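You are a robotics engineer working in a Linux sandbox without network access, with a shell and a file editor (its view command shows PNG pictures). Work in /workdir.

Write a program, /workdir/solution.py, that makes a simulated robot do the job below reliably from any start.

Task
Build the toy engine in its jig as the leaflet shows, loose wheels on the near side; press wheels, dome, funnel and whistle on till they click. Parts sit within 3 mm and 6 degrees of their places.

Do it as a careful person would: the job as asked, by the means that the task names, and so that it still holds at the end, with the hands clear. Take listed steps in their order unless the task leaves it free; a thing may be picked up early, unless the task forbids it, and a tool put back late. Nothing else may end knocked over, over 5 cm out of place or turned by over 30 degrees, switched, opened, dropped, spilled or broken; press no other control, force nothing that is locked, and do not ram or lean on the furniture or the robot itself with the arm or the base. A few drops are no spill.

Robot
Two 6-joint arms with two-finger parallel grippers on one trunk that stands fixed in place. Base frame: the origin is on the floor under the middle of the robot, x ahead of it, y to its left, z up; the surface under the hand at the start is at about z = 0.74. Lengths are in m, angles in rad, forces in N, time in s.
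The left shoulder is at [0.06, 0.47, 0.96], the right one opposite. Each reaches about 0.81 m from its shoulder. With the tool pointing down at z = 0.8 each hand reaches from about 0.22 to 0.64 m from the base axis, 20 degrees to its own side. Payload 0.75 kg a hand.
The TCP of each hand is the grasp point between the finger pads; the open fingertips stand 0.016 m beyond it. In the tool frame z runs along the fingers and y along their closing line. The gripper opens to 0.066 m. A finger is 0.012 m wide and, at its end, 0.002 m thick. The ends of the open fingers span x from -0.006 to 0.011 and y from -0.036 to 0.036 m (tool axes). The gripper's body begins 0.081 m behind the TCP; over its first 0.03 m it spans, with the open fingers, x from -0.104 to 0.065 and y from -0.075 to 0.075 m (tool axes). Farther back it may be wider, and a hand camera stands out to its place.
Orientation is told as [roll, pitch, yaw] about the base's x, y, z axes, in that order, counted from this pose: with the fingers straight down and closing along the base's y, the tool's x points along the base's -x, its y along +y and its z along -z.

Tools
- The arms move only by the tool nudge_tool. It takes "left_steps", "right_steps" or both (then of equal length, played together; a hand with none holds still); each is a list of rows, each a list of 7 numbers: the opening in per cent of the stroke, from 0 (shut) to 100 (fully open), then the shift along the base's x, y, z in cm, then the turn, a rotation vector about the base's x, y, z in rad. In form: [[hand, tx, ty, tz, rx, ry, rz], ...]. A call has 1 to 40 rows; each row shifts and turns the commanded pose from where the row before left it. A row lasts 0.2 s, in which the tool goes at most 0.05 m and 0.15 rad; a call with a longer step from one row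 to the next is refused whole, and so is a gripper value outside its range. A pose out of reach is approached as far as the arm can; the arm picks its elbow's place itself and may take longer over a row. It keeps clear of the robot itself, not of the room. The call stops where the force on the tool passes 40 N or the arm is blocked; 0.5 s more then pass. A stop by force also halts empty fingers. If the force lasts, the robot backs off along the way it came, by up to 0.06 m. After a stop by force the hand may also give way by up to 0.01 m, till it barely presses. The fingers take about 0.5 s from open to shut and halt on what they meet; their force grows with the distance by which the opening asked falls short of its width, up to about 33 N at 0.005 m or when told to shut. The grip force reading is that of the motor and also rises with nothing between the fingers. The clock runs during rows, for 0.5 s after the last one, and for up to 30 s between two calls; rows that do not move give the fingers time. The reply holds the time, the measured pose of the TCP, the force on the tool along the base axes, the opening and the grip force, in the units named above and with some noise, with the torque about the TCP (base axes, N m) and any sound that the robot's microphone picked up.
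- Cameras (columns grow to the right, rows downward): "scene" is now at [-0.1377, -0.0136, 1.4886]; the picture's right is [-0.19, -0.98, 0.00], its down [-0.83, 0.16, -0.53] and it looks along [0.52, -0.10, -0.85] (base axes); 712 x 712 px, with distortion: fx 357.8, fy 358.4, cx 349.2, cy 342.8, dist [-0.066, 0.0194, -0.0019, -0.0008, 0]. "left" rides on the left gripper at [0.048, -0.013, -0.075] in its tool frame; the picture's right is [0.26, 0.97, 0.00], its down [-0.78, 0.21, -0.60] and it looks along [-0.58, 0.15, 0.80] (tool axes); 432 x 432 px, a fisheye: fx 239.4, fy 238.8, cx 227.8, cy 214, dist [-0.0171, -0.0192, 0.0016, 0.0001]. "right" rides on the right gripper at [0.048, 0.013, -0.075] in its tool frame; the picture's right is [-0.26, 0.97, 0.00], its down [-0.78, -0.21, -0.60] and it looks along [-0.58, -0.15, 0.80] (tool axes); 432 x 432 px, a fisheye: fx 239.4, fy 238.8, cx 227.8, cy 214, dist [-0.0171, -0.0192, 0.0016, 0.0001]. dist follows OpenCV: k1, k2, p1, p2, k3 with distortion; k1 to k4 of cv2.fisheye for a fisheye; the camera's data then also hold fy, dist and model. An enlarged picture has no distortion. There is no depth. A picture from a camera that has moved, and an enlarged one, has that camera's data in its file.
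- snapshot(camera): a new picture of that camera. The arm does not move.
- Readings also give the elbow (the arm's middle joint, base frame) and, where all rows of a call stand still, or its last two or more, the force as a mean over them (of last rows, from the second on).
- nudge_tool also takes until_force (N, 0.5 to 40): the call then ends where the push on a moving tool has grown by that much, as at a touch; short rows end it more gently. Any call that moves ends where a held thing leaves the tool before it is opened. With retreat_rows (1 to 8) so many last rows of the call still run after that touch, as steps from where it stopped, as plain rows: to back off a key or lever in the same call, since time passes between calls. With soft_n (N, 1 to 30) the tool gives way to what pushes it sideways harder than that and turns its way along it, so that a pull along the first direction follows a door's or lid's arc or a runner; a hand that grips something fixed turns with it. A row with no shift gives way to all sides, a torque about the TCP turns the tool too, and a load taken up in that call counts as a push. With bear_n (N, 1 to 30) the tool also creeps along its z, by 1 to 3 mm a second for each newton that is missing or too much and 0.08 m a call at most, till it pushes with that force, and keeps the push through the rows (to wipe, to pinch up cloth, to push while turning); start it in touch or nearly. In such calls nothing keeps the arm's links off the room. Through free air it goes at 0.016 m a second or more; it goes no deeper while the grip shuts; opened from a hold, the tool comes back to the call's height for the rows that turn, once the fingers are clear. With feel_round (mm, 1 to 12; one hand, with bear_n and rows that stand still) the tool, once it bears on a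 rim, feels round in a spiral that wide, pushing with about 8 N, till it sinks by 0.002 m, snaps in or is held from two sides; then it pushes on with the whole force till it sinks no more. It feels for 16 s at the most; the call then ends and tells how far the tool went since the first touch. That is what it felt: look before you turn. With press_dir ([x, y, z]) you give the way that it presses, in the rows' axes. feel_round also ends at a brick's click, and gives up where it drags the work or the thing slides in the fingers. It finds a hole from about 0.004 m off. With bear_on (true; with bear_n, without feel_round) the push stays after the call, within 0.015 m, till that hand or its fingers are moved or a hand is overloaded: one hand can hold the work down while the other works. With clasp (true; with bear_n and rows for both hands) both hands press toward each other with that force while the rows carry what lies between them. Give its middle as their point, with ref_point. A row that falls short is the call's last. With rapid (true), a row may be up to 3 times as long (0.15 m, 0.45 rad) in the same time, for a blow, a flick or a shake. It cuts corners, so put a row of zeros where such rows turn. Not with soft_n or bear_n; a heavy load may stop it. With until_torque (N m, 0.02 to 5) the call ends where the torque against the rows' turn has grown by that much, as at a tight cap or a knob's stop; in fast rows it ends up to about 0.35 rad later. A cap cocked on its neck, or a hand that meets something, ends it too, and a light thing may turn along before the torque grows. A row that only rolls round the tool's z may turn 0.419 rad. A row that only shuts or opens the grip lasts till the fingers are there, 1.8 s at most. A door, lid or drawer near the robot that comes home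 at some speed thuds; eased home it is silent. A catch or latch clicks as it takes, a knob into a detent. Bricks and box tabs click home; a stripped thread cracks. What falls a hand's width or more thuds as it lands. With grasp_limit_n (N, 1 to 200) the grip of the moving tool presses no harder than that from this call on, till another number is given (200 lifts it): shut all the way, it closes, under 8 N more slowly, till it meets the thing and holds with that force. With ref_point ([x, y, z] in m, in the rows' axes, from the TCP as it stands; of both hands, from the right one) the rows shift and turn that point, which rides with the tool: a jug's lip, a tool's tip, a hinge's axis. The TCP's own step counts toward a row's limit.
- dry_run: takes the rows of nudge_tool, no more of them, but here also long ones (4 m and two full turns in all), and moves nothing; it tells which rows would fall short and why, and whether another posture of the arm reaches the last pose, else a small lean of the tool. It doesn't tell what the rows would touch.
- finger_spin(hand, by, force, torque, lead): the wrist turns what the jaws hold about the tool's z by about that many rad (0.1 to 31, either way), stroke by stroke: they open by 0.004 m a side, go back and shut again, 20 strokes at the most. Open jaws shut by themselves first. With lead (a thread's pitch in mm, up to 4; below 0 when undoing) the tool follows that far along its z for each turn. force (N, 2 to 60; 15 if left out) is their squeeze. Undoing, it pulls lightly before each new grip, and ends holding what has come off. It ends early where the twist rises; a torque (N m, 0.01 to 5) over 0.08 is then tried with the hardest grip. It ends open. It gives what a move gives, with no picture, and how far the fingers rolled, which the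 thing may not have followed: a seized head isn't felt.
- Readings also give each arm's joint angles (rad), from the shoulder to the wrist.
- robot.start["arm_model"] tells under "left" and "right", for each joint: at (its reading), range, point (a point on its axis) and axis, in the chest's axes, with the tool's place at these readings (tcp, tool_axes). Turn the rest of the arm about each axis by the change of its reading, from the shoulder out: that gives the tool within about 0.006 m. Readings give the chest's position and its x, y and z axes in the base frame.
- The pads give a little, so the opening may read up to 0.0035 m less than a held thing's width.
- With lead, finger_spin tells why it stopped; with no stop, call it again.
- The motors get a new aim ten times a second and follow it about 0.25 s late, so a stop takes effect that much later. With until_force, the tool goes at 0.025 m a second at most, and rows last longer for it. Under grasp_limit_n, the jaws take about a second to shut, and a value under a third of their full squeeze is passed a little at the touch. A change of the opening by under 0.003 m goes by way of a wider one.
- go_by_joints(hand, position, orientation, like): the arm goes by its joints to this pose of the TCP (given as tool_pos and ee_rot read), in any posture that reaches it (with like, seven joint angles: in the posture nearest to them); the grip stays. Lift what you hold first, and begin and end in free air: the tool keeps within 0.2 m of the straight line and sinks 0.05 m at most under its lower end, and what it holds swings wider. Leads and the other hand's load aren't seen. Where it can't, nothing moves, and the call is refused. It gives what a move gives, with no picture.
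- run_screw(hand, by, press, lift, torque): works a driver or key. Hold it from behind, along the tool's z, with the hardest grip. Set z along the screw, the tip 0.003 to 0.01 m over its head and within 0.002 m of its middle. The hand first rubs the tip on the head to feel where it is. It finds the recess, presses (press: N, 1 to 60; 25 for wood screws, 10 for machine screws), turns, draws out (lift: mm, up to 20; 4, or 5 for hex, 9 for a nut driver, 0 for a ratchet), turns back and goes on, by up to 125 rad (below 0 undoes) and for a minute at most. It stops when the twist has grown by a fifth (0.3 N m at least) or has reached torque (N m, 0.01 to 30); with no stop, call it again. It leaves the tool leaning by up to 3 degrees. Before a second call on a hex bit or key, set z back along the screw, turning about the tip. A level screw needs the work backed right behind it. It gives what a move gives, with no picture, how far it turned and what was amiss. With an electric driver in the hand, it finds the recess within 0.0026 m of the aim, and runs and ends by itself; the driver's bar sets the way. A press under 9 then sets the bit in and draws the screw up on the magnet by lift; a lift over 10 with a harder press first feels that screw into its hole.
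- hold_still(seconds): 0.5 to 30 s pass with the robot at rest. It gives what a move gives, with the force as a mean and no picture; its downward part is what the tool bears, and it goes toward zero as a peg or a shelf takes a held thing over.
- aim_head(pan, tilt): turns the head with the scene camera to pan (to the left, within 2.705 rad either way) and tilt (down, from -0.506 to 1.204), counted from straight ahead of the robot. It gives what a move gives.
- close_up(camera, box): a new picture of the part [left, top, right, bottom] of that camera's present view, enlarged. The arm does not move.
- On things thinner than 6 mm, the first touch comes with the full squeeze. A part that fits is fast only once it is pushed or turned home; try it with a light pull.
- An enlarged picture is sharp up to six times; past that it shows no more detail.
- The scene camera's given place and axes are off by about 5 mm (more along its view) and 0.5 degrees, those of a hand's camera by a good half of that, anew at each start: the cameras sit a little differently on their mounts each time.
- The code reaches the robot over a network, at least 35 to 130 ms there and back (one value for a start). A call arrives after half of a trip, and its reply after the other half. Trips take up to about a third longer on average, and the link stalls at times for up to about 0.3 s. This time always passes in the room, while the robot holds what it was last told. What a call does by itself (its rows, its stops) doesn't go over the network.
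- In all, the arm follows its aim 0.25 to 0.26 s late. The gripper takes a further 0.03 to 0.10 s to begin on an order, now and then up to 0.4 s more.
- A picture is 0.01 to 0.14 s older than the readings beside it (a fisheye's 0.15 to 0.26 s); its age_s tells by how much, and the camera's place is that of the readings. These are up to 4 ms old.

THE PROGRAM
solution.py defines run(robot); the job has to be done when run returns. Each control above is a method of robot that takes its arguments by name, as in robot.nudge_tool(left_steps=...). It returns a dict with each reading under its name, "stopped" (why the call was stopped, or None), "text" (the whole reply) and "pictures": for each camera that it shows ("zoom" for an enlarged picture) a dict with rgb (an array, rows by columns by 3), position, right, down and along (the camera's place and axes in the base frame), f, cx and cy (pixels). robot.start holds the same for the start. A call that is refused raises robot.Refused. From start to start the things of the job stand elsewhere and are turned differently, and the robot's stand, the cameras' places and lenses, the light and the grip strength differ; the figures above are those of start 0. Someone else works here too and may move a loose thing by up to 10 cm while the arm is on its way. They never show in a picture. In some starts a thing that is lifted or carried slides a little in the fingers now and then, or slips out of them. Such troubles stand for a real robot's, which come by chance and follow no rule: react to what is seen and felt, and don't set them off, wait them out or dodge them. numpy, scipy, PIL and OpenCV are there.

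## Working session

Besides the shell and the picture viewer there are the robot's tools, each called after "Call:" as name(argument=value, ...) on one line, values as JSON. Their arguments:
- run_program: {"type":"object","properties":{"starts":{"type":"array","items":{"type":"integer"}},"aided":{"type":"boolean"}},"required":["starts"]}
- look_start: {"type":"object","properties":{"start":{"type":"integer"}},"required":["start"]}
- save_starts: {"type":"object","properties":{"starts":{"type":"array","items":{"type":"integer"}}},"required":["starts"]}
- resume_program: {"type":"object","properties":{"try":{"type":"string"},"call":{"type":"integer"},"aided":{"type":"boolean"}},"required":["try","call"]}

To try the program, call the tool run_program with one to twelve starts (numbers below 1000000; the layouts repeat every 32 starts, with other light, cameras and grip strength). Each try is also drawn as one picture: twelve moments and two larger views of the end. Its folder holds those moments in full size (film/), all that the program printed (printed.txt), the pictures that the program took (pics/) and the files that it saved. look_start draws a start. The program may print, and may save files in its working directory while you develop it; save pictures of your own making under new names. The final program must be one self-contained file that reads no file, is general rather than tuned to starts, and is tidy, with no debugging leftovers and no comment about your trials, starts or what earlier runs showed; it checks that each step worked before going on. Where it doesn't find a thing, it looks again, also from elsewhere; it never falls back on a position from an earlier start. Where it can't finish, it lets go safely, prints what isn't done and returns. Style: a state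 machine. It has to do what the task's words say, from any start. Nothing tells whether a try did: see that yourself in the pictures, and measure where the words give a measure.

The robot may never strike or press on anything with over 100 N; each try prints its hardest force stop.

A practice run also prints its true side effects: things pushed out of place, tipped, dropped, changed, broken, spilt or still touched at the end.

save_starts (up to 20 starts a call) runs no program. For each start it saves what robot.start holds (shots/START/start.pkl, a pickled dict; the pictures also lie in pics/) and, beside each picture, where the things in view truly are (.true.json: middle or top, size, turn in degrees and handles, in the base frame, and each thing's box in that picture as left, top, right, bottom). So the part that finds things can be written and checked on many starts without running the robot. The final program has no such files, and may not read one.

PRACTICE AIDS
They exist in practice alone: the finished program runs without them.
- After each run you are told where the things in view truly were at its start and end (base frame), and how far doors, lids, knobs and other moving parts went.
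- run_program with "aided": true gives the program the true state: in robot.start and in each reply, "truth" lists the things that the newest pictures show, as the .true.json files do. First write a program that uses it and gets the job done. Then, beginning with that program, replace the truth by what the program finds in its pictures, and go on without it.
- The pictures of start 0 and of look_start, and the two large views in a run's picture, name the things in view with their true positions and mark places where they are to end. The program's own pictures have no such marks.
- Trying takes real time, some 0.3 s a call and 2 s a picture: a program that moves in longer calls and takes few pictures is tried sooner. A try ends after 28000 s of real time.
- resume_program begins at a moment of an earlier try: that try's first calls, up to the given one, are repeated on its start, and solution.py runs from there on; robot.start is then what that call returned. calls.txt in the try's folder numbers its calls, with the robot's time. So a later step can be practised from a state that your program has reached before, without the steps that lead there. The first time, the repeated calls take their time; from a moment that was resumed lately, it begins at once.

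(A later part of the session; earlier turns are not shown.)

```bash
cd /workdir && cat src/e_arm.py src/f_world.py
```

```text
# ----------------------------------------------------------------------------- arms

SHOULDERS = {"left": np.array([0.06, 0.47, 0.96]), "right": np.array([0.06, -0.47, 0.96])}
UPPER_ARM, CRANK, FOREARM, HAND_LENGTH = 0.30586, 0.1961, 0.2999, 0.1998
JOINT_RANGE = np.array([(-1.75, 1.75), (-1.7, 1.21), (0.2, 3.0), (-2.2, 2.2), (0.13, 2.17), (-3.0, 3.0)]).T
JOINT_SIGNS = {"left": np.array([-1, 1, 1, -1, 1, -1]), "right": np.ones(6)}
REVERSAL_DOUBTS = np.array([3.0, 0.7, 1.5, 5.0, 5.0, 5.0]) * 1e-3
DOWN = np.diag([-1.0, 1.0, -1.0])
CAMERA_MOUNTS = {hand: pose((0.0481, -side * 0.0127, -0.0745), rot(Z * -side * 0.2588) @ rot(Y * -0.6395) @ rot(Z * np.pi / 2))
                 for hand, side in zip(HANDS, (1, -1))}


def about_y(angle):
    c, s = np.cos(angle), np.sin(angle)
    return np.array([[c, 0, s], [0, 1, 0], [-s, 0, c]])


def about_z(angle):
    c, s = np.cos(angle), np.sin(angle)
    return np.array([[c, -s, 0], [s, c, 0], [0, 0, 1]])


def links(hand, q):
    """The tool's pose, and a point on each joint's axis with its direction."""
    waist = about_z(q[0])
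    forearm = waist @ about_y(q[1] + q[2])
    rolled = forearm @ about_z(q[3])
    tool = rolled @ about_y(q[4]) @ about_z(q[5])
    shoulder = SHOULDERS[hand]
    elbow = shoulder + waist @ about_y(q[1] + CRANK)[:, 2] * UPPER_ARM
    wrist = elbow + forearm[:, 2] * FOREARM
    return (pose(wrist + tool[:, 2] * HAND_LENGTH, tool), np.array([shoulder, shoulder, elbow, elbow, wrist, wrist]),
            np.array([Z, waist[:, 1], waist[:, 1], forearm[:, 2], rolled[:, 1], tool[:, 2]]))


def forward(hand, q):
    return links(hand, q)[0]


def inverse(hand, tools):
    """The joint angles for tool poses, with the elbow up and the wrist unflipped; NaN out of reach."""
    x, y, z = np.moveaxis(tools[..., :3, 3] - tools[..., :3, 2] * HAND_LENGTH - SHOULDERS[hand], -1, 0)
    cosine = (x * x + y * y + z * z - UPPER_ARM ** 2 - FOREARM ** 2) / (2 * UPPER_ARM * FOREARM)
    waist, bend = np.arctan2(y, x), np.arccos(np.where(np.abs(cosine) < 1, cosine, np.nan))
    lean = np.arctan2(np.hypot(x, y), z) - np.arctan2(FOREARM * np.sin(bend), UPPER_ARM + FOREARM * cosine)
    c, s, cp, sp = np.cos(waist), np.sin(waist), np.cos(lean + bend), np.sin(lean + bend)
    forearm = np.array([[c * cp, s * cp, -sp], [-s, c, 0 * c], [c * sp, s * sp, cp]])
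    m = np.einsum("ij...,...jk->ik...", forearm, tools[..., :3, :3])
    return np.stack([waist, lean - CRANK, bend + CRANK, np.arctan2(m[1, 2], m[0, 2]),
                     np.arccos(m[2, 2].clip(-1, 1)), np.arctan2(m[2, 1], -m[2, 0])], -1)


def jacobian(hand, q, point=(0, 0, 0)):
    """How a point of the tool shifts and turns with each joint."""
    tool, points, axes = links(hand, q)
    return np.c_[np.cross(axes, apply(tool, point) - points), axes].T


def sag_and_friction(hand, q):
    """How far each joint hangs past its aim, and how far it trails its aim when it turns."""
    tool, points, axes = links(hand, q)
    centres = np.array([(points[1] + points[2]) / 2, (points[2] + points[4]) / 2, points[4] + 0.08 * tool[:3, 2]])
    weights = np.array([[0, 0, 0], [7.8, 5.9, 8.8], [0, 5.9, 8.8], [0, 0, 8.8], [0, 0, 8.8], [0, 0, 0]])
    torques = np.einsum("jm,jmk,jk->j", weights, np.cross(centres - points[:, None], -Z), axes)
    return (torques * (0, 2.9e-3, 2.1e-3, 4e-3, 4e-3, 0),
            np.array([2.3, 1.2, 4.5, 2.8, 2.5, 3.5]) * 1e-3 + np.abs(torques) * (0, 1.6e-3, 0, 0, 0, 0))


class Calibration:
    """How the hands and their cameras truly lie, as learnt from pictures of the jig and the fingers.

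    The world is the frame in which the jig stands where the head camera put it. The unknowns are
    the robot's place in it and, for each arm, its foot, its joints' offsets and its camera's mount."""

    DOUBTS = np.r_[0.01, 0.01, 0.001, 0.001, 0.001, 0.01,
                   np.tile(np.r_[[0.001] * 6, 0.014, 0.012, 0.014, 0.04, 0.03, 0.03, 0.002, 0.002, 0.0035, [0.004] * 3], 2)]
    NOISE = np.diag([0.25 * MM] * 3 + [0.0012] * 3) ** 2

    def __init__(self, pivot):
        self.pivot, self.sightings, self.mounts = pivot, [], []
        self.errors, self.covariance = np.zeros(len(self.DOUBTS)), np.diag(self.DOUBTS ** 2)

    @staticmethod
    def columns(hand, group):
        first = 6 + 18 * HANDS.index(hand) + 6 * ("foot", "joints", "mount").index(group)
        return slice(first, first + 6)

    def base(self, hand):
        return motion(self.errors[:6] + self.errors[self.columns(hand, "foot")], self.pivot)

    def mount(self, hand):
        return stepped(CAMERA_MOUNTS[hand], self.errors[self.columns(hand, "mount")])

    def tool(self, hand, q):
        return self.base(hand) @ forward(hand, q + self.errors[self.columns(hand, "joints")])

    def joints(self, hand, tools):
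        return inverse(hand, inv(self.base(hand)) @ tools) - self.errors[self.columns(hand, "joints")]

    def camera(self, hand, q):
        """The camera's pose, and how it shifts and turns with each unknown."""
        tool, points, axes = links(hand, q + self.errors[self.columns(hand, "joints")])
        camera, turn = tool @ self.mount(hand), tool[:3, :3]
        slopes = np.zeros((6, len(self.errors)))
        slopes[:, :6] = np.eye(6)
        slopes[:3, 3:6] = np.cross(np.eye(3), camera[:3, 3] - self.pivot).T
        slopes[:, self.columns(hand, "foot")] = slopes[:, :6]
        slopes[:, self.columns(hand, "joints")] = np.c_[np.cross(axes, camera[:3, 3] - points), axes].T
        slopes[:, self.columns(hand, "mount")] = np.kron(np.eye(2), turn)
        return self.base(hand) @ camera, slopes

    def camera_doubt(self, hand, q):
        slopes = self.camera(hand, q)[1]
        return slopes @ self.covariance @ slopes.T + self.NOISE

    def add_sighting(self, hand, q, camera, covariance):
        self.sightings.append((hand, q, camera, np.linalg.inv(covariance + self.NOISE)))
        self.solve()

    def add_mount(self, hand, mount, covariance):
        self.mounts.append((hand, mount, np.linalg.inv(covariance + self.NOISE * 2)))
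        self.solve()

    def solve(self):
        """Least squares over all that was seen; what disagrees with the rest counts for less."""
        for attempt in range(3):
            rows = []
            for hand, q, seen, trust in self.sightings:
                camera, slopes = self.camera(hand, q)
                rows.append((slopes, difference(seen, camera), trust))
            for hand, seen, trust in self.mounts:
                rows.append((np.eye(len(self.errors))[self.columns(hand, "mount")], difference(seen, self.mount(hand)), trust))
            information = np.diag(self.DOUBTS ** -2.0)
            pull = -information @ self.errors
            for slopes, miss, trust in rows:
                extra = slopes @ self.covariance @ slopes.T
                weight = 1 / (1 + miss @ np.linalg.solve(np.linalg.inv(trust) + extra, miss) / 30)
                information = information + weight * slopes.T @ trust @ slopes
                pull = pull + weight * slopes.T @ trust @ miss
            self.errors = self.errors + np.linalg.solve(information, pull)
        self.covariance = np.linalg.inv(information)


class Link:
    """The robot, with its latest readings and the sounds heard since they were last asked for."""

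    def __init__(self, robot):
        self.robot, self.readings, self.sounds = robot, dict(robot.start), []

    def call(self, control, **arguments):
        reply = getattr(self.robot, control)(**arguments)
        self.readings.update(reply)
        self.sounds += [line for line in reply["text"].splitlines() if line.startswith("heard")]
        return reply

    def heard(self, word):
        sounds, self.sounds = self.sounds, []
        return any(word in sound for sound in sounds)


class Arm:
    """Moves one hand along true poses in the world, making up for its joints' sag and friction.

    goal is where the joints are being steered to, and aim is what the motors are told for that."""

    def __init__(self, link, hand, calibration):
        self.link, self.hand, self.calibration = link, hand, calibration
        self.opening = FULL_GAP
        self.read()
        self.anchor(np.zeros(6))

    def read(self):
        """Takes the joints' angles from their own coarse readings and from the finer pose of the tool."""
        readings = self.link.readings
        angles = np.array(readings[self.hand + "_joint angles"])[[0, 1, 3, 4, 5, 6]] * JOINT_SIGNS[self.hand]
        roll, pitch, yaw = readings[self.hand + "_ee_rot"]
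        tool = pose(readings[self.hand + "_tool_pos"], about_z(yaw) @ about_y(pitch) @ rot(X * roll) @ DOWN)
        weights = np.repeat([6.0, 0.5], 3)
        rows = np.r_[jacobian(self.hand, angles) * weights[:, None], np.eye(6)]
        miss = np.r_[difference(tool, forward(self.hand, angles)) * weights, np.zeros(6)]
        self.q = angles + np.linalg.lstsq(rows, miss, rcond=None)[0]
        self.gap = readings[self.hand + "_finger_gap"]

    def anchor(self, sides):
        """Infers the motors' aim from where the joints have come to rest."""
        sag, friction = sag_and_friction(self.hand, self.q)
        self.goal, self.sides, self.aim = self.q, sides, self.q - sag + sides * friction

    @property
    def tool(self):
        return self.calibration.tool(self.hand, self.q)

    @property
    def steered(self):
        return self.calibration.tool(self.hand, self.goal)

    def reach(self, tools):
        """The joint angles for tool poses; NaN where they are out of range."""
        q = self.calibration.joints(self.hand, tools)
        return np.where(((q > JOINT_RANGE[0]) & (q < JOINT_RANGE[1])).all(-1, keepdims=True), q, np.nan)

    def follow(self, path, openings=None, **options):
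        """Goes through the joint angles of a path, a row each. Tells whether all of the rows ran."""
        rows = []
        for q, opening in zip(path, openings or itertools.repeat(self.opening)):
            turning = ((q - self.goal) * self.sides > 0) | (np.abs(q - self.goal) > 0.001)
            self.sides, self.goal = np.where(turning, np.sign(q - self.goal), self.sides), np.where(turning, q, self.goal)
            sag, friction = sag_and_friction(self.hand, self.goal)
            before, self.aim, self.opening = self.aim, self.goal - sag + self.sides * friction, opening
            step = difference(forward(self.hand, self.aim), forward(self.hand, before))
            rows.append([100 * float(np.clip(opening / FULL_GAP, 0, 1))] + (step * (100, 100, 100, 1, 1, 1)).tolist())
        for first in range(0, len(rows), 40):
            reply = self.link.call("nudge_tool", **{self.hand + "_steps": rows[first:first + 40]}, **options)
            self.read()
            if reply["stopped"]:
                self.anchor(np.zeros(6))
                return False
        return True

    def swing(self, *goals):
        """Moves through free air, straight through the joints' angles from goal to goal."""
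        knots = np.array([self.goal, *goals])
        path = np.concatenate([np.linspace(a, b, 16, endpoint=False) for a, b in zip(knots, knots[1:])] + [knots[-1:]])
        poses = [forward(self.hand, q) for q in path]
        steps = np.array([difference(b, a) for a, b in zip(poses, poses[1:])])
        rows = np.r_[0, np.cumsum(np.linalg.norm(steps / np.repeat([0.032, 0.11], 3), axis=1))]
        marks = np.r_[0.4, np.arange(1.2, rows[-1] - 1.0, 1.0), rows[-1] - np.array([1.0, 0.4, 0.1, 0])]
        marks = np.unique(marks.clip(min(0.1, rows[-1]), rows[-1]))
        done = self.follow(np.stack([np.interp(marks, rows, column) for column in path.T], 1))
        if done and norm(difference(self.tool, self.steered)[:3]) > 4 * MM:
            self.anchor(self.sides)
        return done

    def glide(self, target, stride=0.015, **options):
        """Steers the tool straight to a pose, easing in at the end."""
        start = self.steered
        step = difference(target, start)
        count = int(np.ceil(max(norm(step[:3]) / stride, norm(step[3:]) / 0.08, 1e-6)))
        shares = np.arange(1, count + 1) / count if count < 3 else np.r_[np.arange(1, count), count - 0.3, count] / count
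        path = self.calibration.joints(self.hand, np.array([stepped(start, step * share) for share in shares]))
        return bool(np.isfinite(path).all()) and self.follow(path, soft_n=30, **options)

    def shift(self, vector, stride=0.015, **options):
        return self.glide(shifted(self.steered, vector), stride, **options)

    def miss(self, target, point):
        """How far a point of the tool has to shift, and the tool to turn, to get to the target."""
        return difference(target @ pose(point), self.tool @ pose(point))

    def correction(self, miss, point, tolerances):
        """The joints' steps that best take away a miss. A joint that has to turn back is used the least."""
        slopes = jacobian(self.hand, self.q, point) / tolerances[:, None]
        doubts = np.full(6, 0.008)
        for _ in range(2):
            step = np.linalg.solve(slopes.T @ slopes + np.diag(doubts ** -2.0), slopes.T @ (miss / tolerances))
            doubts = np.where(step * self.sides < 0, REVERSAL_DOUBTS, 0.008)
        return step

    def settle(self, target, tolerances, point=np.zeros(3), tries=8):
        """Corrects the tool's pose till each part of its miss is within the tolerances."""
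        for _ in range(tries):
            miss = self.miss(target, point)
            excess = np.abs(miss / tolerances).max()
            if excess < 1:
                return True
            self.follow([self.goal + self.correction(miss, point, tolerances * 0.5 / max(1, excess / 2))], soft_n=30)
        return np.abs(self.miss(target, point) / tolerances).max() < 1

    def set_gap(self, opening, **options):
        return self.follow([self.goal] * 3, [opening] * 3, **options)


# ----------------------------------------------------------------------------- the table

class Thing:
    """One part, where it is believed to be; once it is on the engine, with the step that put it there."""

    def __init__(self, kind, place):
        self.kind, self.pose, self.step, self.clicked, self.relays = kind, place, None, False, 0

    @property
    def bodies(self):
        return self.kind.bodies(self.pose)

    @property
    def middle(self):
        return apply(self.pose, self.kind.middle)

    @property
    def upright(self):
        return (abs(self.pose[2, 2]) if self.kind.flips else self.pose[2, 2]) > 0.95


class World:
    """The jig, the leaflet and the parts that have been found."""

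    def __init__(self, jig):
        self.jig, self.leaflet, self.things = jig, None, []

    def fixtures(self):
        leaflet = [] if self.leaflet is None else [Body(LEAFLET, self.leaflet, "white")]
        return [Body(STAND, np.eye(4), "black")] + leaflet

    def engine(self, without=None):
        return [Body(JIG, self.jig, "wood")] + [body for thing in self.things if thing.step and thing is not without
                                                for body in thing.bodies]

    def engine_before(self, step):
        """The engine as it will stand when a step's turn has come."""
        return [Body(JIG, self.jig, "wood")] + [body for done in STEPS[:STEPS.index(step)] for body in done.kind.bodies(self.jig @ done.place)]

    def part_of(self, step):
        return next((thing for thing in self.things if thing.step is step), None)

    def lacks(self, step):
        return self.part_of(step) is None

    def loose(self, without=None):
        return [body for thing in self.things if not thing.step and thing is not without for body in thing.bodies]

    def bodies(self, without=None):
        return self.fixtures() + self.engine(without) + self.loose(without)

    def missing(self):
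        """The kinds of the parts that have not been found, one entry a part."""
        return list((Counter(step.kind for step in STEPS) - Counter(thing.kind for thing in self.things)).elements())

    def mat_points(self):
        return self.jig[:3, 3] + np.mgrid[-0.2:0.2:0.008, -0.55:0.55:0.008, 0:1].reshape(3, -1).T


class Ground:
    """Views from one eye, laid flat on a stretch of the table, in which parts are found by their colours."""

    STEP = 1.5 * MM

    def __init__(self, views, low, high, known):
        self.views, self.eye, self.low = views, views[0].eye, np.asarray(low, float)
        rows, columns = np.mgrid[low[0]:high[0]:self.STEP, low[1]:high[1]:self.STEP]
        grid = np.stack([rows, columns, np.full(rows.shape, TABLE)], -1)
        self.open = np.zeros(rows.shape, np.uint8)
        self.chances = {colour: np.zeros(rows.shape, np.float32) for colour in COLOURS[1:]}
        for view in views:
            pixels = view.project(grid)
            fresh = view.shows(pixels, 2) & (self.open == 0)
            self.open[fresh] = 1
            for colour, chance in self.chances.items():
                chance[fresh] = sample(view.chance(colour), pixels[fresh])
        self.guesses = {}
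        self.cover(known)

    def cells(self, points):
        """The column and row on which the eye sees each point."""
        drop = np.maximum(self.eye[2] - points[:, 2:], 0.01)
        return ((self.eye + (points - self.eye) * (self.eye[2] - TABLE) / drop)[:, :2] - self.low)[:, ::-1] / self.STEP

    def paint(self, canvas, body, value, origin=(0, 0)):
        for corners in body.shape.corners:
            outline = cv2.convexHull(((self.cells(apply(body.pose, corners)) - origin) * 8).round().astype(np.int32))
            cv2.fillConvexPoly(canvas, outline, value, shift=3)

    def cover(self, bodies):
        """Leaves out what these bodies hide."""
        hidden = np.zeros_like(self.open)
        for body in bodies:
            self.paint(hidden, body, 1)
        self.open &= 1 - cv2.dilate(hidden, np.ones((3, 3), np.uint8))

    def hidden(self, thing):
        """Whether most of a part would not show."""
        mask = np.zeros_like(self.open)
        for body in thing.bodies:
            self.paint(mask, body, 1)
        return (mask & self.open).sum() <= 0.5 * mask.sum()

    def patches(self, colour):
        mask = cv2.morphologyEx((self.chances[colour] > 0.5) * self.open, cv2.MORPH_OPEN, np.ones((3, 3), np.uint8))
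        return [tuple(stats) for stats in cv2.connectedComponentsWithStats(mask)[2][1:] if 35 < stats[4] < 30000]

    def fit(self, kind, place, patch):
        """Slides the part's silhouette over a patch. Gives the area explained, its share of the whole, and the pose."""
        cells = self.cells(apply(place, kind.corners))
        origin = np.floor(cells.min(0)) - 4
        labels = np.zeros((np.ceil(cells.max(0)) + 5 - origin).astype(int)[::-1], np.uint8)
        for label, body in enumerate(kind.bodies(place), 1):
            self.paint(labels, body, label, origin)
        around = cv2.dilate(labels, np.ones((7, 7), np.uint8)).astype(bool) & (labels == 0)
        margin = np.maximum(np.array(labels.shape[::-1]) - patch[2:4], 0) + 5
        corner, size = np.array(patch[:2]) - margin, np.array(patch[2:4]) + 2 * margin

        def window(image):
            return cv2.warpAffine(image, np.c_[np.eye(2), -corner], tuple(map(int, size)), flags=cv2.INTER_NEAREST)

        def slide(image, template):
            return cv2.matchTemplate(image, template.astype(np.float32), cv2.TM_CCORR)

        seen = window(self.open).astype(np.float32)
        gain = -slide(seen * window(self.chances[kind.colour]), around)
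        for label, (_, colour) in enumerate(kind.pieces, 1):
            gain += slide(seen * (1.7 * window(self.chances[colour]) - 0.7), labels == label)
        _, best, _, at = cv2.minMaxLoc(gain)
        share = best / max(slide(seen, labels > 0)[at[::-1]], 0.5 * np.count_nonzero(labels))
        nearer = 1 - kind.height / 2 / (self.eye[2] - TABLE)
        return best, share, shifted(place, np.r_[(corner + at - origin)[::-1] * self.STEP * nearer, 0])

    def guess(self, kind, patch, fallen):
        if (kind, patch, fallen) not in self.guesses:
            centre = np.r_[self.low + (np.array(patch[:2]) + np.array(patch[2:4]) / 2)[::-1] * self.STEP, TABLE]
            centre[:2] += (self.eye - centre)[:2] * kind.height / 2 / (self.eye[2] - TABLE)
            count = 6 if kind is CAB else 30 if kind is PLATE else 12
            turns = [(0, [0] if kind.round else np.arange(count) * 2 * np.pi / kind.turns / count)]
            turns += [(rest, np.arange(24) * np.pi / 12) for rest in range(1, len(kind.rests) if fallen else 0)]
            fits = [self.fit(kind, pose(centre, rot(Z * yaw)) @ kind.rests[rest], patch) for rest, yaws in turns for yaw in yaws]
            self.guesses[kind, patch, fallen] = self.fit(kind, max(fits, key=lambda fit: fit[0])[2], patch)
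        return self.guesses[kind, patch, fallen]

    def find(self, kinds, hiders, fallen=False):
        """The parts of these kinds that show, best explained first, each confirmed by its edges."""
        kinds, found, refused = list(kinds), [], set()
        while True:
            guesses = [(*self.guess(kind, patch, fallen), kind, patch) for kind in dict.fromkeys(kinds)
                       for patch in self.patches(kind.colour) if (kind, patch) not in refused]
            guesses = [guess for guess in guesses if guess[1] > 0.3]
            if not guesses:
                return found
            _, _, place, kind, patch = max(guesses, key=lambda guess: guess[0] * guess[1])
            thing = Thing(kind, place)
            views = [view for view in self.views if view.shows(view.project(thing.middle), -20)]
            match = Match(views or self.views, thing.bodies, hiders + [body for other in found for body in other.bodies],
                          thing.middle, spread_of((3 * MM, 3 * MM, 0), (0, 0, 0.1)))
            if match.score < 0.62:
                refused.add((kind, patch))
                continue
            thing.pose, thing.score = match.motion @ place, match.score
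            found.append(thing)
            kinds.remove(kind)
            self.cover(thing.bodies)
```

```bash
cd /workdir && cat src/g_plan.py dev/plan_test.py; cat tmp/a.txt tmp/b.txt
```

```text
# ----------------------------------------------------------------------------- planning

PARKING = {hand: pose((0.25, side * 0.55, 1.12), DOWN) for hand, side in zip(HANDS, (1, -1))}
LEANS = (0, 12, 24, 30, 36, 45, 54, 63, 78, 90, 102, 117, 126, 135, 145, 160, 180)
BACK = pose(-Z * 0.03)
LIFT = 0.04
FOREARM_CLUSTER = Cluster([Body(Shape().box((-35, 35), (-35, 35), (-300, 0)), np.eye(4))])


def hand_bodies(tool, gap):
    return finger_bodies(tool, gap) + [Body(PALM, tool)]


@functools.cache
def hand_cluster(gap_in_mm):
    return Cluster(hand_bodies(np.eye(4), gap_in_mm * MM))


@functools.cache
def finger_cluster(side):
    return Cluster([Body(FINGERS[side], np.eye(4))])


@functools.cache
def part_cluster(kind):
    return Cluster(kind.bodies(np.eye(4)))


HAND_CORNERS = np.concatenate([apply(body.pose, corners) for body in hand_bodies(np.eye(4), 0.05) for corners in body.shape.corners])
HAND_CORNERS = HAND_CORNERS[ConvexHull(HAND_CORNERS).vertices]


class Grasp:
    """Where the hand is in a part's frame, how wide it is on its way there, and how wide once it lets go."""

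    def __init__(self, tool, width, opening, lean=0.0, cost=0.0):
        self.tool, self.width, self.opening, self.lean, self.cost = tool, width, opening, lean, cost
        self.release = min(opening, max(width + 4 * MM, opening - 7 * MM))

    def slid(self, tool):
        return Grasp(tool, self.width, self.opening, self.lean, self.cost)


def grasp_at(kind, grip, lean, skew=0.0, roll=0.0):
    """A grip taken with the hand leaning about the closing line; None unless just the pads touch the part."""
    part, across = part_cluster(kind), np.cross(grip.closing, Z)
    askew = rot(Z * skew) @ rot(across * roll)
    closing, along = askew @ grip.closing, askew @ rot(grip.closing * lean) @ -Z
    turn = np.c_[np.cross(closing, along), closing, along]
    point = grip.point(lean) + Z * (len(grip.band) - 1) * grip.width / 2 * abs(np.tan(roll))
    tool = pose(point - turn @ (PAD_MIDDLE, 0, FINGERTIP - grip.depth), turn)

    def clear(gap, back):
        return part.clearance(hand_cluster(round(gap / MM)), tool @ pose(-Z * back), 0.01) > 1.4 * MM

    def touches(side):
        return part.clearance(finger_cluster(side), shifted(tool, Z * 2 * MM) @ pose(Y * side * (grip.width / 2 - 3 * MM)), 0.01) < 0

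    openings = np.minimum(grip.width + np.array([11, 18, 25]) * MM, FULL_GAP)
    opening = next((gap for gap in openings if all(clear(gap - 2 * MM, back) for back in (0, 0.008, 0.018, 0.03))), None)
    if opening and (all(map(touches, FINGERS)) if skew or roll else clear(grip.width + 4 * MM, 0)):
        return Grasp(tool, grip.width, opening, lean, grip.cost + 3 * np.hypot(skew, roll))


@functools.cache
def grasps_of(kind):
    leans = {side * lean for lean in LEANS for side in (1, -1) if lean < (110 if kind.flips else 180)} | {0 if kind.flips else 180}
    rolls = (0, 18 * DEG, -18 * DEG) if kind in (BOILER, SMOKEBOX) else (0,)
    return list(filter(None, (grasp_at(kind, grip, lean * DEG, 0, roll) for grip in kind.grips for lean in sorted(leans) for roll in rolls
                              if not roll or grip.closing is Y)))


@functools.cache
def askew_grasps_of(kind):
    """Grasps that are not square to the part's faces: good enough to fetch it from the edge of the reach."""
    skews, rolls = ((0, 9, -9), (0, 5.5, -5.5)) if kind is PLATE else ((0, 14, -14, 26, -26), (0, 10, -10, 24, -24))
    angles = itertools.product((24, -24, 36, -36, 45, -45, 54, -54), skews[:1 if kind.round else None], rolls)
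    return list(filter(None, (grasp_at(kind, grip, *np.radians(turns)) for turns in angles for grip in kind.grips
                              if 0 < np.hypot(*turns[1:]) < 30)))


def strain(q):
    """A cost for postures near the joints' limits or with a stretched elbow; infinite out of reach."""
    room = np.minimum(q - JOINT_RANGE[0], JOINT_RANGE[1] - q) - (0.12, 0.025, 0.27, 0.12, 0.1, 0.12)
    cost = (np.maximum(0, 1 - room / (0.3, 0.12, 0.5, 0.8, 0.35, 0.6)) ** 2) @ (1, 1, 4, 1, 1.5, 1)
    return np.where((room > 0).all(-1), cost + 0.05 * np.abs(q[..., 5]), np.inf)


def posture_costs(arm, tools, lift):
    """What poses of the hand cost on a bare table, if it also has to get to where the lift takes it."""
    lean = np.arccos(np.clip(-tools[..., 2, 2], -1, 1))
    height = (tools[..., 2, :3] @ HAND_CORNERS.T).min(-1) + tools[..., 2, 3] - TABLE
    possible, costs = (lean < 72 * DEG) & (height > 1.1 * MM), np.full(lean.shape, np.inf)
    tools = tools[possible]
    costs[possible] = np.maximum(strain(arm.reach(tools)), 0.5 * strain(arm.reach(pose(lift) @ tools)))
    return costs + (lean / 0.8) ** 2


class Choice:
    """A pose of a part at which an arm can hold it with a grasp."""

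    def __init__(self, cost, arm, grasp, place):
        self.cost, self.arm, self.grasp, self.place = cost, arm, grasp, place
        self.tool = place @ grasp.tool


class Options:
    """The ways to hold a part at one of some poses, by pairs of an arm and a grasp.

    Each pair has a cheap lower bound on its cost; its clearance is only worked out when asked for."""

    def __init__(self, planner, pairs, places, lift, fitting):
        self.planner, self.pairs, self.places, self.lift, self.fitting = planner, pairs, places, lift, fitting
        self.costs = np.array([posture_costs(arm, places @ grasp.tool, lift) + grasp.cost / 2 for arm, grasp in pairs])
        self.bounds, self.choices = self.costs.min(1), {}

    def sweep(self, choice):
        """The hand's gap and its poses at the part, on its way back, and on its way in from the side."""
        tools = [choice.tool, choice.tool @ BACK] + ([] if self.lift[2] else [shifted(choice.tool, self.lift)])
        return choice.grasp.release if self.fitting else choice.grasp.opening, tools

    def best(self, k):
        if k not in self.choices:
            (arm, grasp), best = self.pairs[k], Choice(np.inf, *self.pairs[k], self.places[0])
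            for i in np.argsort(self.costs[k]):
                if self.costs[k, i] >= best.cost:
                    break
                choice = Choice(self.costs[k, i], arm, grasp, self.places[i])
                choice.cost += self.planner.crowding(arm, *self.sweep(choice))
                best = min(best, choice, key=lambda option: option.cost)
            self.choices[k] = best
        return self.choices[k]

    def ranked(self, count, extra=0.0):
        """The best few choices, each with its cost plus the extra one of its pair."""
        found, extra = [], np.broadcast_to(extra, self.bounds.shape)
        for k in np.argsort(self.bounds + extra):
            if self.bounds[k] + extra[k] >= (found[count - 1][0] if len(found) >= count else np.inf):
                break
            if np.isfinite(self.best(k).cost):
                found = sorted(found + [(self.best(k).cost + extra[k], k)])
        return [self.best(k) for _, k in found[:count]]

    def least(self):
        return min([choice.cost for choice in self.ranked(1)], default=np.inf)


class Plan:
    """A part is to be picked and then either fitted, for a step, or set down."""

    def __init__(self, cost, thing, pick, put, step=None):
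        self.cost, self.thing, self.pick, self.put, self.step = cost, thing, pick, put, step


def cheapest(options):
    return min((option for option in options if option and np.isfinite(option.cost)), key=lambda option: option.cost, default=None)


class Planner:
    """Chooses grasps, places and ways among some bodies that stand on the table."""

    def __init__(self, world, arms, bodies):
        self.world, self.arms, self.obstacles = world, arms, Cluster(bodies)

    def clearance(self, arm, cluster, q, limit):
        """How far the hand and the forearm keep from things, and how high the hand's lowest point is."""
        tool = arm.calibration.tool(arm.hand, q)
        forearm = pose(tool[:3, 3] - tool[:3, 2] * HAND_LENGTH, about_z(q[0]) @ about_y(q[1] + q[2]))
        room = self.obstacles.clearance(cluster, tool, limit)
        if forearm[2, 3] < TABLE + 0.3:
            room = min(room, self.obstacles.clearance(FOREARM_CLUSTER, forearm, limit))
        return room, (cluster.points @ tool[2, :3]).min() + tool[2, 3] - TABLE

    def crowding(self, arm, gap, tools):
        """What it costs that things come near the hand in these poses; infinite if they touch."""
        room = 0.01
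        for q in arm.reach(np.array(tools)):
            room = self.clearance(arm, hand_cluster(round(gap / MM)), q, room)[0] if np.isfinite(q).all() else 0
            if room < 0.8 * MM:
                return np.inf
        return 3 * (1 - room / 0.01) ** 3

    def picks(self, kind, place, pairs=None):
        return Options(self, pairs or list(itertools.product(self.arms, grasps_of(kind))), place @ kind.symmetries, Z * LIFT, False)

    def fetches(self, thing):
        """The picks for setting a part down elsewhere: square ones, or askew ones if there is no other way."""
        picks = self.picks(thing.kind, thing.pose)
        if picks.least() > 6 and (askew := askew_grasps_of(thing.kind)):
            return self.picks(thing.kind, thing.pose, picks.pairs + list(itertools.product(self.arms, askew)))
        return picks

    def fits(self, step, pairs=None):
        pairs = pairs or list(itertools.product(self.arms, grasps_of(step.kind)))
        places = pose(Z * step.short) @ self.world.jig @ step.place @ step.kind.symmetries
        options = Options(self, pairs, places, step.entry * (step.catches[0] + 0.012 - step.short), True)
        if step.kind is WHEEL:
            options.bounds += [0 if 20 * DEG < grasp.lean < 40 * DEG else np.inf for _, grasp in pairs]
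        return options

    def spots(self, kind, rest):
        """Poses at which a part can be set down clear of everything else, and what their crowding costs."""
        grid = self.world.jig[:3, 3] + np.mgrid[-0.26:0.2:0.02, -0.45:0.46:0.025, 0:1].reshape(3, -1).T
        radius = np.linalg.norm(apply(rest, kind.corners)[:, :2], axis=1).max()
        room = np.array([self.obstacles.distance(np.array([point + Z * 0.004, point + Z * 0.11]), radius + 0.07) for point in grid]) - radius
        turns = [pose(rotation=rot(Z * yaw)) @ rest for yaw in np.arange(12) * np.pi / 6]
        turns = turns[:1] if kind.round and abs(rest[2, 2]) > 0.99 else turns
        free = np.flatnonzero((room > (-0.07 if kind is PLATE else 0.018)) & (grid[:, 0] > 0.25))
        free = free[::len(free) * len(turns) // 2500 + 1]
        return (np.array([pose(grid[k]) @ turn for k in free for turn in turns]).reshape(-1, 4, 4),
                np.repeat(2 * (1 - room[free].clip(0) / 0.07) ** 2, len(turns)))

    def relay(self, thing, picks, onward, rest):
        """A plan that sets the part down in a rest, where one of the onward choices can take it from."""
        kind = thing.kind
        spots, crowding = self.spots(kind, rest)
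        trials = pose(self.world.jig[:3, 3]) @ rest @ kind.symmetries
        heights = [(trials @ grasp.tool)[:, 2] for _, grasp in picks.pairs]
        suits = [((row[:, :3] @ HAND_CORNERS.T).min(1) + row[:, 3] > TABLE + 1.1 * MM) & (row[:, 2] < -0.3) for row in heights]
        leans = [np.where(suit, (np.arccos(-row[:, 2].clip(-1, 1)) / 0.8) ** 2, np.inf).min() for row, suit in zip(heights, suits)]
        legs = [picks.ranked(10, leans)] + ([onward] if onward else [])
        if not legs[0] or not len(spots):
            return None
        places = spots[:, None] @ kind.symmetries
        bounds = [np.array([end.cost + posture_costs(end.arm, places @ end.grasp.tool, Z * LIFT).min(1) for end in leg]) for leg in legs]
        totals, part, best = crowding + sum(bound.min(0) for bound in bounds), part_cluster(kind), None
        roomy = (k for k in np.argsort(totals) if np.isfinite(totals[k]) and self.obstacles.clearance(part, spots[k], 0.02) > 0.014)
        for k in itertools.islice(roomy, 50):
            if best and totals[k] > best.cost - 0.1:
                break
            ways = [cheapest(Plan(leg[i].cost + at.cost, thing, leg[i], at) for i in np.argsort(bound[:, k])[:2]
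                             for at in self.picks(kind, spots[k], [(leg[i].arm, leg[i].grasp)]).ranked(1))
                    for leg, bound in zip(legs, bounds)]
            if all(ways):
                best = cheapest([best, Plan(crowding[k] + sum(way.cost for way in ways), thing, ways[0].pick, ways[0].put)])
        return best

    def direct(self, thing, step):
        """The best plan that fits the part with the grasp that picks it."""
        picks, fits, best = self.picks(thing.kind, thing.pose), self.fits(step), None
        for k in np.argsort(picks.bounds + fits.bounds):
            if picks.bounds[k] + fits.bounds[k] >= (best.cost if best else np.inf):
                break
            if np.isfinite(picks.best(k).cost):
                best = cheapest([best, Plan(picks.best(k).cost + fits.best(k).cost, thing, picks.best(k), fits.best(k), step)])
        return best

    def detour(self, thing, step):
        """The best plan that sets the part down on the way to a step, upright if one move can do that."""
        kind, picks, onward = thing.kind, self.fetches(thing), self.fits(step).ranked(6)
        rests = kind.rests[:1] + [rest for rest in kind.rests[1:] if not thing.upright and abs(rest[2, 2] - thing.pose[2, 2]) > 0.5]
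        for targets, rest in itertools.product((onward, []), rests) if onward else ():
            if relay := self.relay(thing, picks, targets, rest):
                relay.cost += 2 + 3 * thing.relays + (0 if targets else 20)
                return relay
        return None

    def pinches(self, step):
        """The best way to pinch a wheelset: one fingertip on top of the far wheel, the other at the near hub."""
        choices = []
        for arm, lean, side in itertools.product(self.arms, np.arange(-35, 36, 5) * DEG, (1, -1)):
            turn = rot(X * lean) @ rot(-Y * 19.5 * DEG) @ rot(Z * side * np.pi / 2) @ DOWN
            tip = np.array([PAD_MIDDLE, np.sign(turn[0, 1]) * FULL_GAP / 2, FINGERTIP])
            tread = self.world.jig @ pose((0.025, step.y, AXLE_HEIGHT * MM), rot(X * lean)) @ pose(Z * 0.022)
            tool = pose(tread[:3, 3] - self.world.jig[:3, :3] @ turn @ tip, self.world.jig[:3, :3] @ turn)
            cost = posture_costs(arm, tool[None], tread[:3, 2] * 0.03)[0] + (lean / 0.6) ** 2
            if np.isfinite(cost):
                cost += self.crowding(arm, FULL_GAP, [tool, shifted(tool, tread[:3, 2] * 0.025)])
                choices.append(Choice(cost, arm, Grasp(inv(tread) @ tool, FULL_GAP, FULL_GAP), tread))
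        return cheapest(choices)

    def raised(self, arm, cluster, q, level):
        """The posture in which the hand's lowest point is up at a level, drawn in as far as the reach needs."""
        tool = arm.calibration.tool(arm.hand, q)
        lift = Z * max(0, level - self.clearance(arm, cluster, q, 0)[1])
        inward = unit((SHOULDERS[arm.hand] - tool[:3, 3] + tool[:3, 2] * HAND_LENGTH) * (1, 1, 0))
        options = arm.reach(np.array([shifted(tool, lift + inward * pull) for pull in np.arange(0, 0.25, 0.01)]))
        return next((option for option in options if option[2] > min(q[2], 0.55)), q + (0, -2 * lift[2], 0, 0, 0, 0))

    def route(self, arm, cluster, goal, margin):
        """Postures that lead the hand to the goal over everything in between."""
        ends = [(arm.calibration.tool(arm.hand, q)[:3, 3], self.clearance(arm, cluster, q, margin)[0]) for q in (arm.goal, goal)]

        def shortfall(q):
            place = arm.calibration.tool(arm.hand, q)[:3, 3]
            room, height = self.clearance(arm, cluster, q, margin)
            return min([margin] + [room + 0.2 * norm(place - end) for end, room in ends]) - min(room, height + 0.01) - 2 * MM

        routes = []
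        for level in (0.085, 0.13, 0.18, 0.23, 0.29):
            knots = [arm.goal] + [self.raised(arm, cluster, q, level) for q in (arm.goal, goal)] + [goal]
            path = [q for a, b in zip(knots, knots[1:]) for q in np.linspace(a, b, int(norm((b - a) * (5, 5, 4, 2, 2, 1)) / 0.15) + 2)]
            routes.append((max(map(shortfall, path)), knots[1:]))
            if routes[-1][0] <= 0:
                break
        return min(routes, key=lambda route: route[0])[1]


def plan_step(world, arms, step):
    """The next thing to do for a step: fit a part, bring one into reach, or clear away what is in the way."""
    planners = {thing: Planner(world, arms, world.bodies(thing)) for thing in world.things if thing.kind is step.kind and not thing.step}
    best = cheapest(planner.direct(thing, step) for thing, planner in planners.items())
    for thing, planner in planners.items():
        if not best or best.cost > planner.picks(thing.kind, thing.pose).least() + planner.fits(step).least() + 3:
            best = cheapest([best, planner.detour(thing, step)])
    bare = Planner(world, arms, world.fixtures() + world.engine())
    for thing, planner in planners.items():
        for options in (lambda among: among.fits(step), lambda among: among.fetches(thing))[:1 if best else 2]:
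            free = options(bare)
            if options(planner).least() > free.least() + 2.5:
                if plan := plan_clearing(world, arms, thing, *free.sweep(free.ranked(1)[0])):
                    return plan
    return best


def plan_clearing(world, arms, spared, gap, tools):
    """A plan that takes a loose part out of the way of the hand in these poses."""
    hand = [body for tool in tools for body in hand_bodies(tool, gap)]
    shadow = [Body(body.shape, shifted(body.pose, -Z * drop)) for body in hand for drop in (0, 0.04)]
    for thing in world.things:
        if not thing.step and thing is not spared and thing.relays < 3:
            if Cluster(hand).clearance(part_cluster(thing.kind), thing.pose, 0.01) < 4 * MM:
                if plan := plan_removal(world, arms, thing, shadow):
                    return plan
    return None


def plan_removal(world, arms, thing, shunned=()):
    """A plan that sets a part down where it is in nobody's way and can be picked when its turn comes."""
    picks = Planner(world, arms, world.bodies(thing)).fetches(thing)
    step = [step for step in STEPS if step.kind is thing.kind][-1]
    onward = Planner(world, arms, world.fixtures() + world.engine_before(step)).fits(step).ranked(6)
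    apron = [Body(APRON, world.jig)] if any(map(world.lacks, STEPS[:6])) else []
    later = Planner(world, arms, world.bodies(thing) + world.engine_before(step) + apron + list(shunned))
    return later.relay(thing, picks, onward, thing.kind.rests[0]) or later.relay(thing, picks, [], thing.kind.rests[0])


def plan_ahead(world, arms):
    """A plan that fetches a part from where the growing engine would shut it in."""
    for thing in world.things:
        if not thing.step and not thing.relays and norm((thing.middle - world.jig[:3, 3])[:2]) < 0.3:
            step = [step for step in STEPS if step.kind is thing.kind][-1]
            now, later = (Planner(world, arms, world.fixtures() + engine).picks(thing.kind, thing.pose).least()
                          for engine in (world.engine(), world.engine_before(step)))
            if later > min(now + 2, 8) and (plan := plan_removal(world, arms, thing)):
                return plan
    return None


exec(open('/workdir/dev/lib.py').read())
def layouts():
    S,W=pickle.load(open('/workdir/tmp/col.pkl','rb')); W=dict(W)
    for f in sorted(glob.glob('/workdir/runs/*/world.pkl')): W[int(f.split('/')[-2].split('start')[1])%32]=pickle.load(open(f,'rb'))
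    return W
def fake_arms(jig):
    cal=Calibration(jig[:3,3]); arms=[]
    for h in HANDS:
        a=Arm.__new__(Arm); a.hand=h; a.calibration=cal; a.q=a.goal=a.reach(PARKING[h]); arms.append(a)
    return arms
def world_of(st):
    W=layouts(); w=World(W[st][0]); w.leaflet=W[st][1]; w.things=[Thing(kind_of(n),p) for n,p in W[st][2]]; return w
def lean(c): return round(np.degrees(np.arccos(-c.tool[2,2])))
def why(w,arms,t,step):
    pl=Planner(w,arms,w.bodies(t)); picks,fits=pl.fetches(t),pl.fits(step)
    return f'[at {t.middle[:2]} picks {np.isfinite(picks.bounds).sum()}/{len(picks.ranked(3))} fits {np.isfinite(fits.bounds).sum()}/{len(fits.ranked(3))}]'
def simulate(w,arms):
    out=[]
    while p:=plan_ahead(w,arms):
        t=p.thing; out.append(f'{t.kind.name[:3]} {p.pick.arm.hand[0]}{lean(p.pick)}>{lean(p.put)} {p.pick.cost:.1f}+{p.put.cost:.1f} AHEAD'); t.pose=p.put.place; t.relays+=1
    for step in STEPS:
        if step.kind is KEEPER and step.y>0:
            for s in STEPS[3:6]:
                c=Planner(w,arms,w.fixtures()+w.loose()+[b for t in w.things if t.step and t.step.y!=s.y for b in t.bodies]+[Body(JIG,w.jig)]).pinches(s)
                out.append('PINCH NOPLAN' if c is None else f'pinch {c.arm.hand[0]}{lean(c)} {c.cost:.1f}')
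        for n in range(5):
            c=[t for t in w.things if t.kind is step.kind and not t.step]
            if not c: out.append(step.kind.name+' none'); break
            p=plan_step(w,arms,step)
            if p is None or n==4: t=c[0]; out.append(f'{step} NOPLAN '+why(w,arms,t,step)); t.step=step; t.pose=w.jig@step.place; break
            t=p.thing
            out.append(f'{t.kind.name[:3]} {p.pick.arm.hand[0]}{lean(p.pick)}>{lean(p.put)} {p.pick.cost:.1f}+{p.put.cost:.1f}'+('' if p.step else ' REL' if t.kind is step.kind else ' CLEAR'))
            if p.step: t.step=step; t.pose=w.jig@step.place; break
            t.pose=p.put.place; t.relays+=1
    return out
if __name__=='__main__':
  t0=time.time(); print({k.name:len(grasps_of(k)) for k in KINDS},'%.1fs'%(time.time()-t0))
  for st in map(int,sys.argv[1:]):
    w=world_of(st); arms=fake_arms(w.jig); t0=time.time(); out=simulate(w,arms)
    print(st,w.jig[:2,3],'%.0fs'%(time.time()-t0),'rel',sum('REL' in o for o in out),'ahead',sum('AHEAD' in o for o in out),'clear',sum('CLEAR' in o for o in out),'; '.join(o for o in out if 'NOPLAN' in o or 'none' in o or max(map(float,__import__('re').findall(r'\d+\.\d',o)))>3.5) if os.environ.get('Q') else '; '.join(out),flush=True)
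{'axle': 48, 'wheel': 32, 'keeper': 126, 'buffer beam': 84, 'footplate': 131, 'boiler': 283, 'smokebox': 84, 'cab': 64, 'roof': 32, 'dome': 32, 'funnel': 54, 'whistle': 32} 2.8s
0 [ 0.48 -0.2 ] 76s rel 4 ahead 1 clear 0 whe r36>65 0.7+4.2
2 [0.43 0.05] 63s rel 2 ahead 0 clear 0 
4 [ 0.44 -0.15] 58s rel 3 ahead 0 clear 0 whe r36>54 0.8+4.3
6 [ 0.48 -0.  ] 67s rel 1 ahead 1 clear 0 boi r42>42 3.8+2.0 AHEAD; whe l36>54 0.7+4.1; kee l45>45 1.3+4.2; the buffer beam at -110 mm NOPLAN [at [ 0.56 -0.01] picks 83/0 fits 60/3]
8 [ 0.44 -0.05] 58s rel 1 ahead 0 clear 0 buffer beam none; funnel none
10 [ 0.48 -0.09] 82s rel 3 ahead 0 clear 0 axl l45>60 1.0+3.8; whe r36>54 0.7+3.6; the buffer beam at -110 mm NOPLAN [at [0.62 0.  ] picks 7/0 fits 59/3]; the boiler at +0 mm NOPLAN [at [ 0.65 -0.1 ] picks 0/0 fits 279/3]
12 [ 0.49 -0.01] 71s rel 3 ahead 0 clear 0 whe l36>54 0.6+4.6; the dome at -26 mm NOPLAN [at [0.56 0.02] picks 14/0 fits 26/3]
14 [ 0.49 -0.11] 43s rel 2 ahead 0 clear 0 whe l24>67 0.3+4.4; the wheel at -52 mm NOPLAN [at [ 0.59 -0.06] picks 7/0 fits 3/2]
{'axle': 48, 'wheel': 32, 'keeper': 126, 'buffer beam': 84, 'footplate': 131, 'boiler': 283, 'smokebox': 84, 'cab': 64, 'roof': 32, 'dome': 32, 'funnel': 54, 'whistle': 32} 2.5s
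1 [ 0.53 -0.  ] 63s rel 2 ahead 0 clear 0 the wheel at -52 mm NOPLAN [at [0.65 0.07] picks 3/0 fits 5/2]; the buffer beam at -110 mm NOPLAN [at [0.59 0.05] picks 46/0 fits 60/3]
3 [ 0.54 -0.04] 53s rel 3 ahead 0 clear 0 the buffer beam at -110 mm NOPLAN [at [ 0.61 -0.04] picks 29/0 fits 60/3]; cab r63>63 2.5+4.2
5 [0.42 0.06] 52s rel 1 ahead 0 clear 0 
7 [0.48 0.1 ] 57s rel 2 ahead 0 clear 0 whe l36>54 0.6+3.7
9 [ 0.43 -0.11] 68s rel 5 ahead 0 clear 1 whe r36>54 0.7+3.8
11 [0.44 0.05] 54s rel 1 ahead 0 clear 0 
13 [ 0.43 -0.05] 80s rel 3 ahead 0 clear 0 
15 [ 0.48 -0.  ] 63s rel 2 ahead 1 clear 0 whe l36>54 0.6+3.9
```

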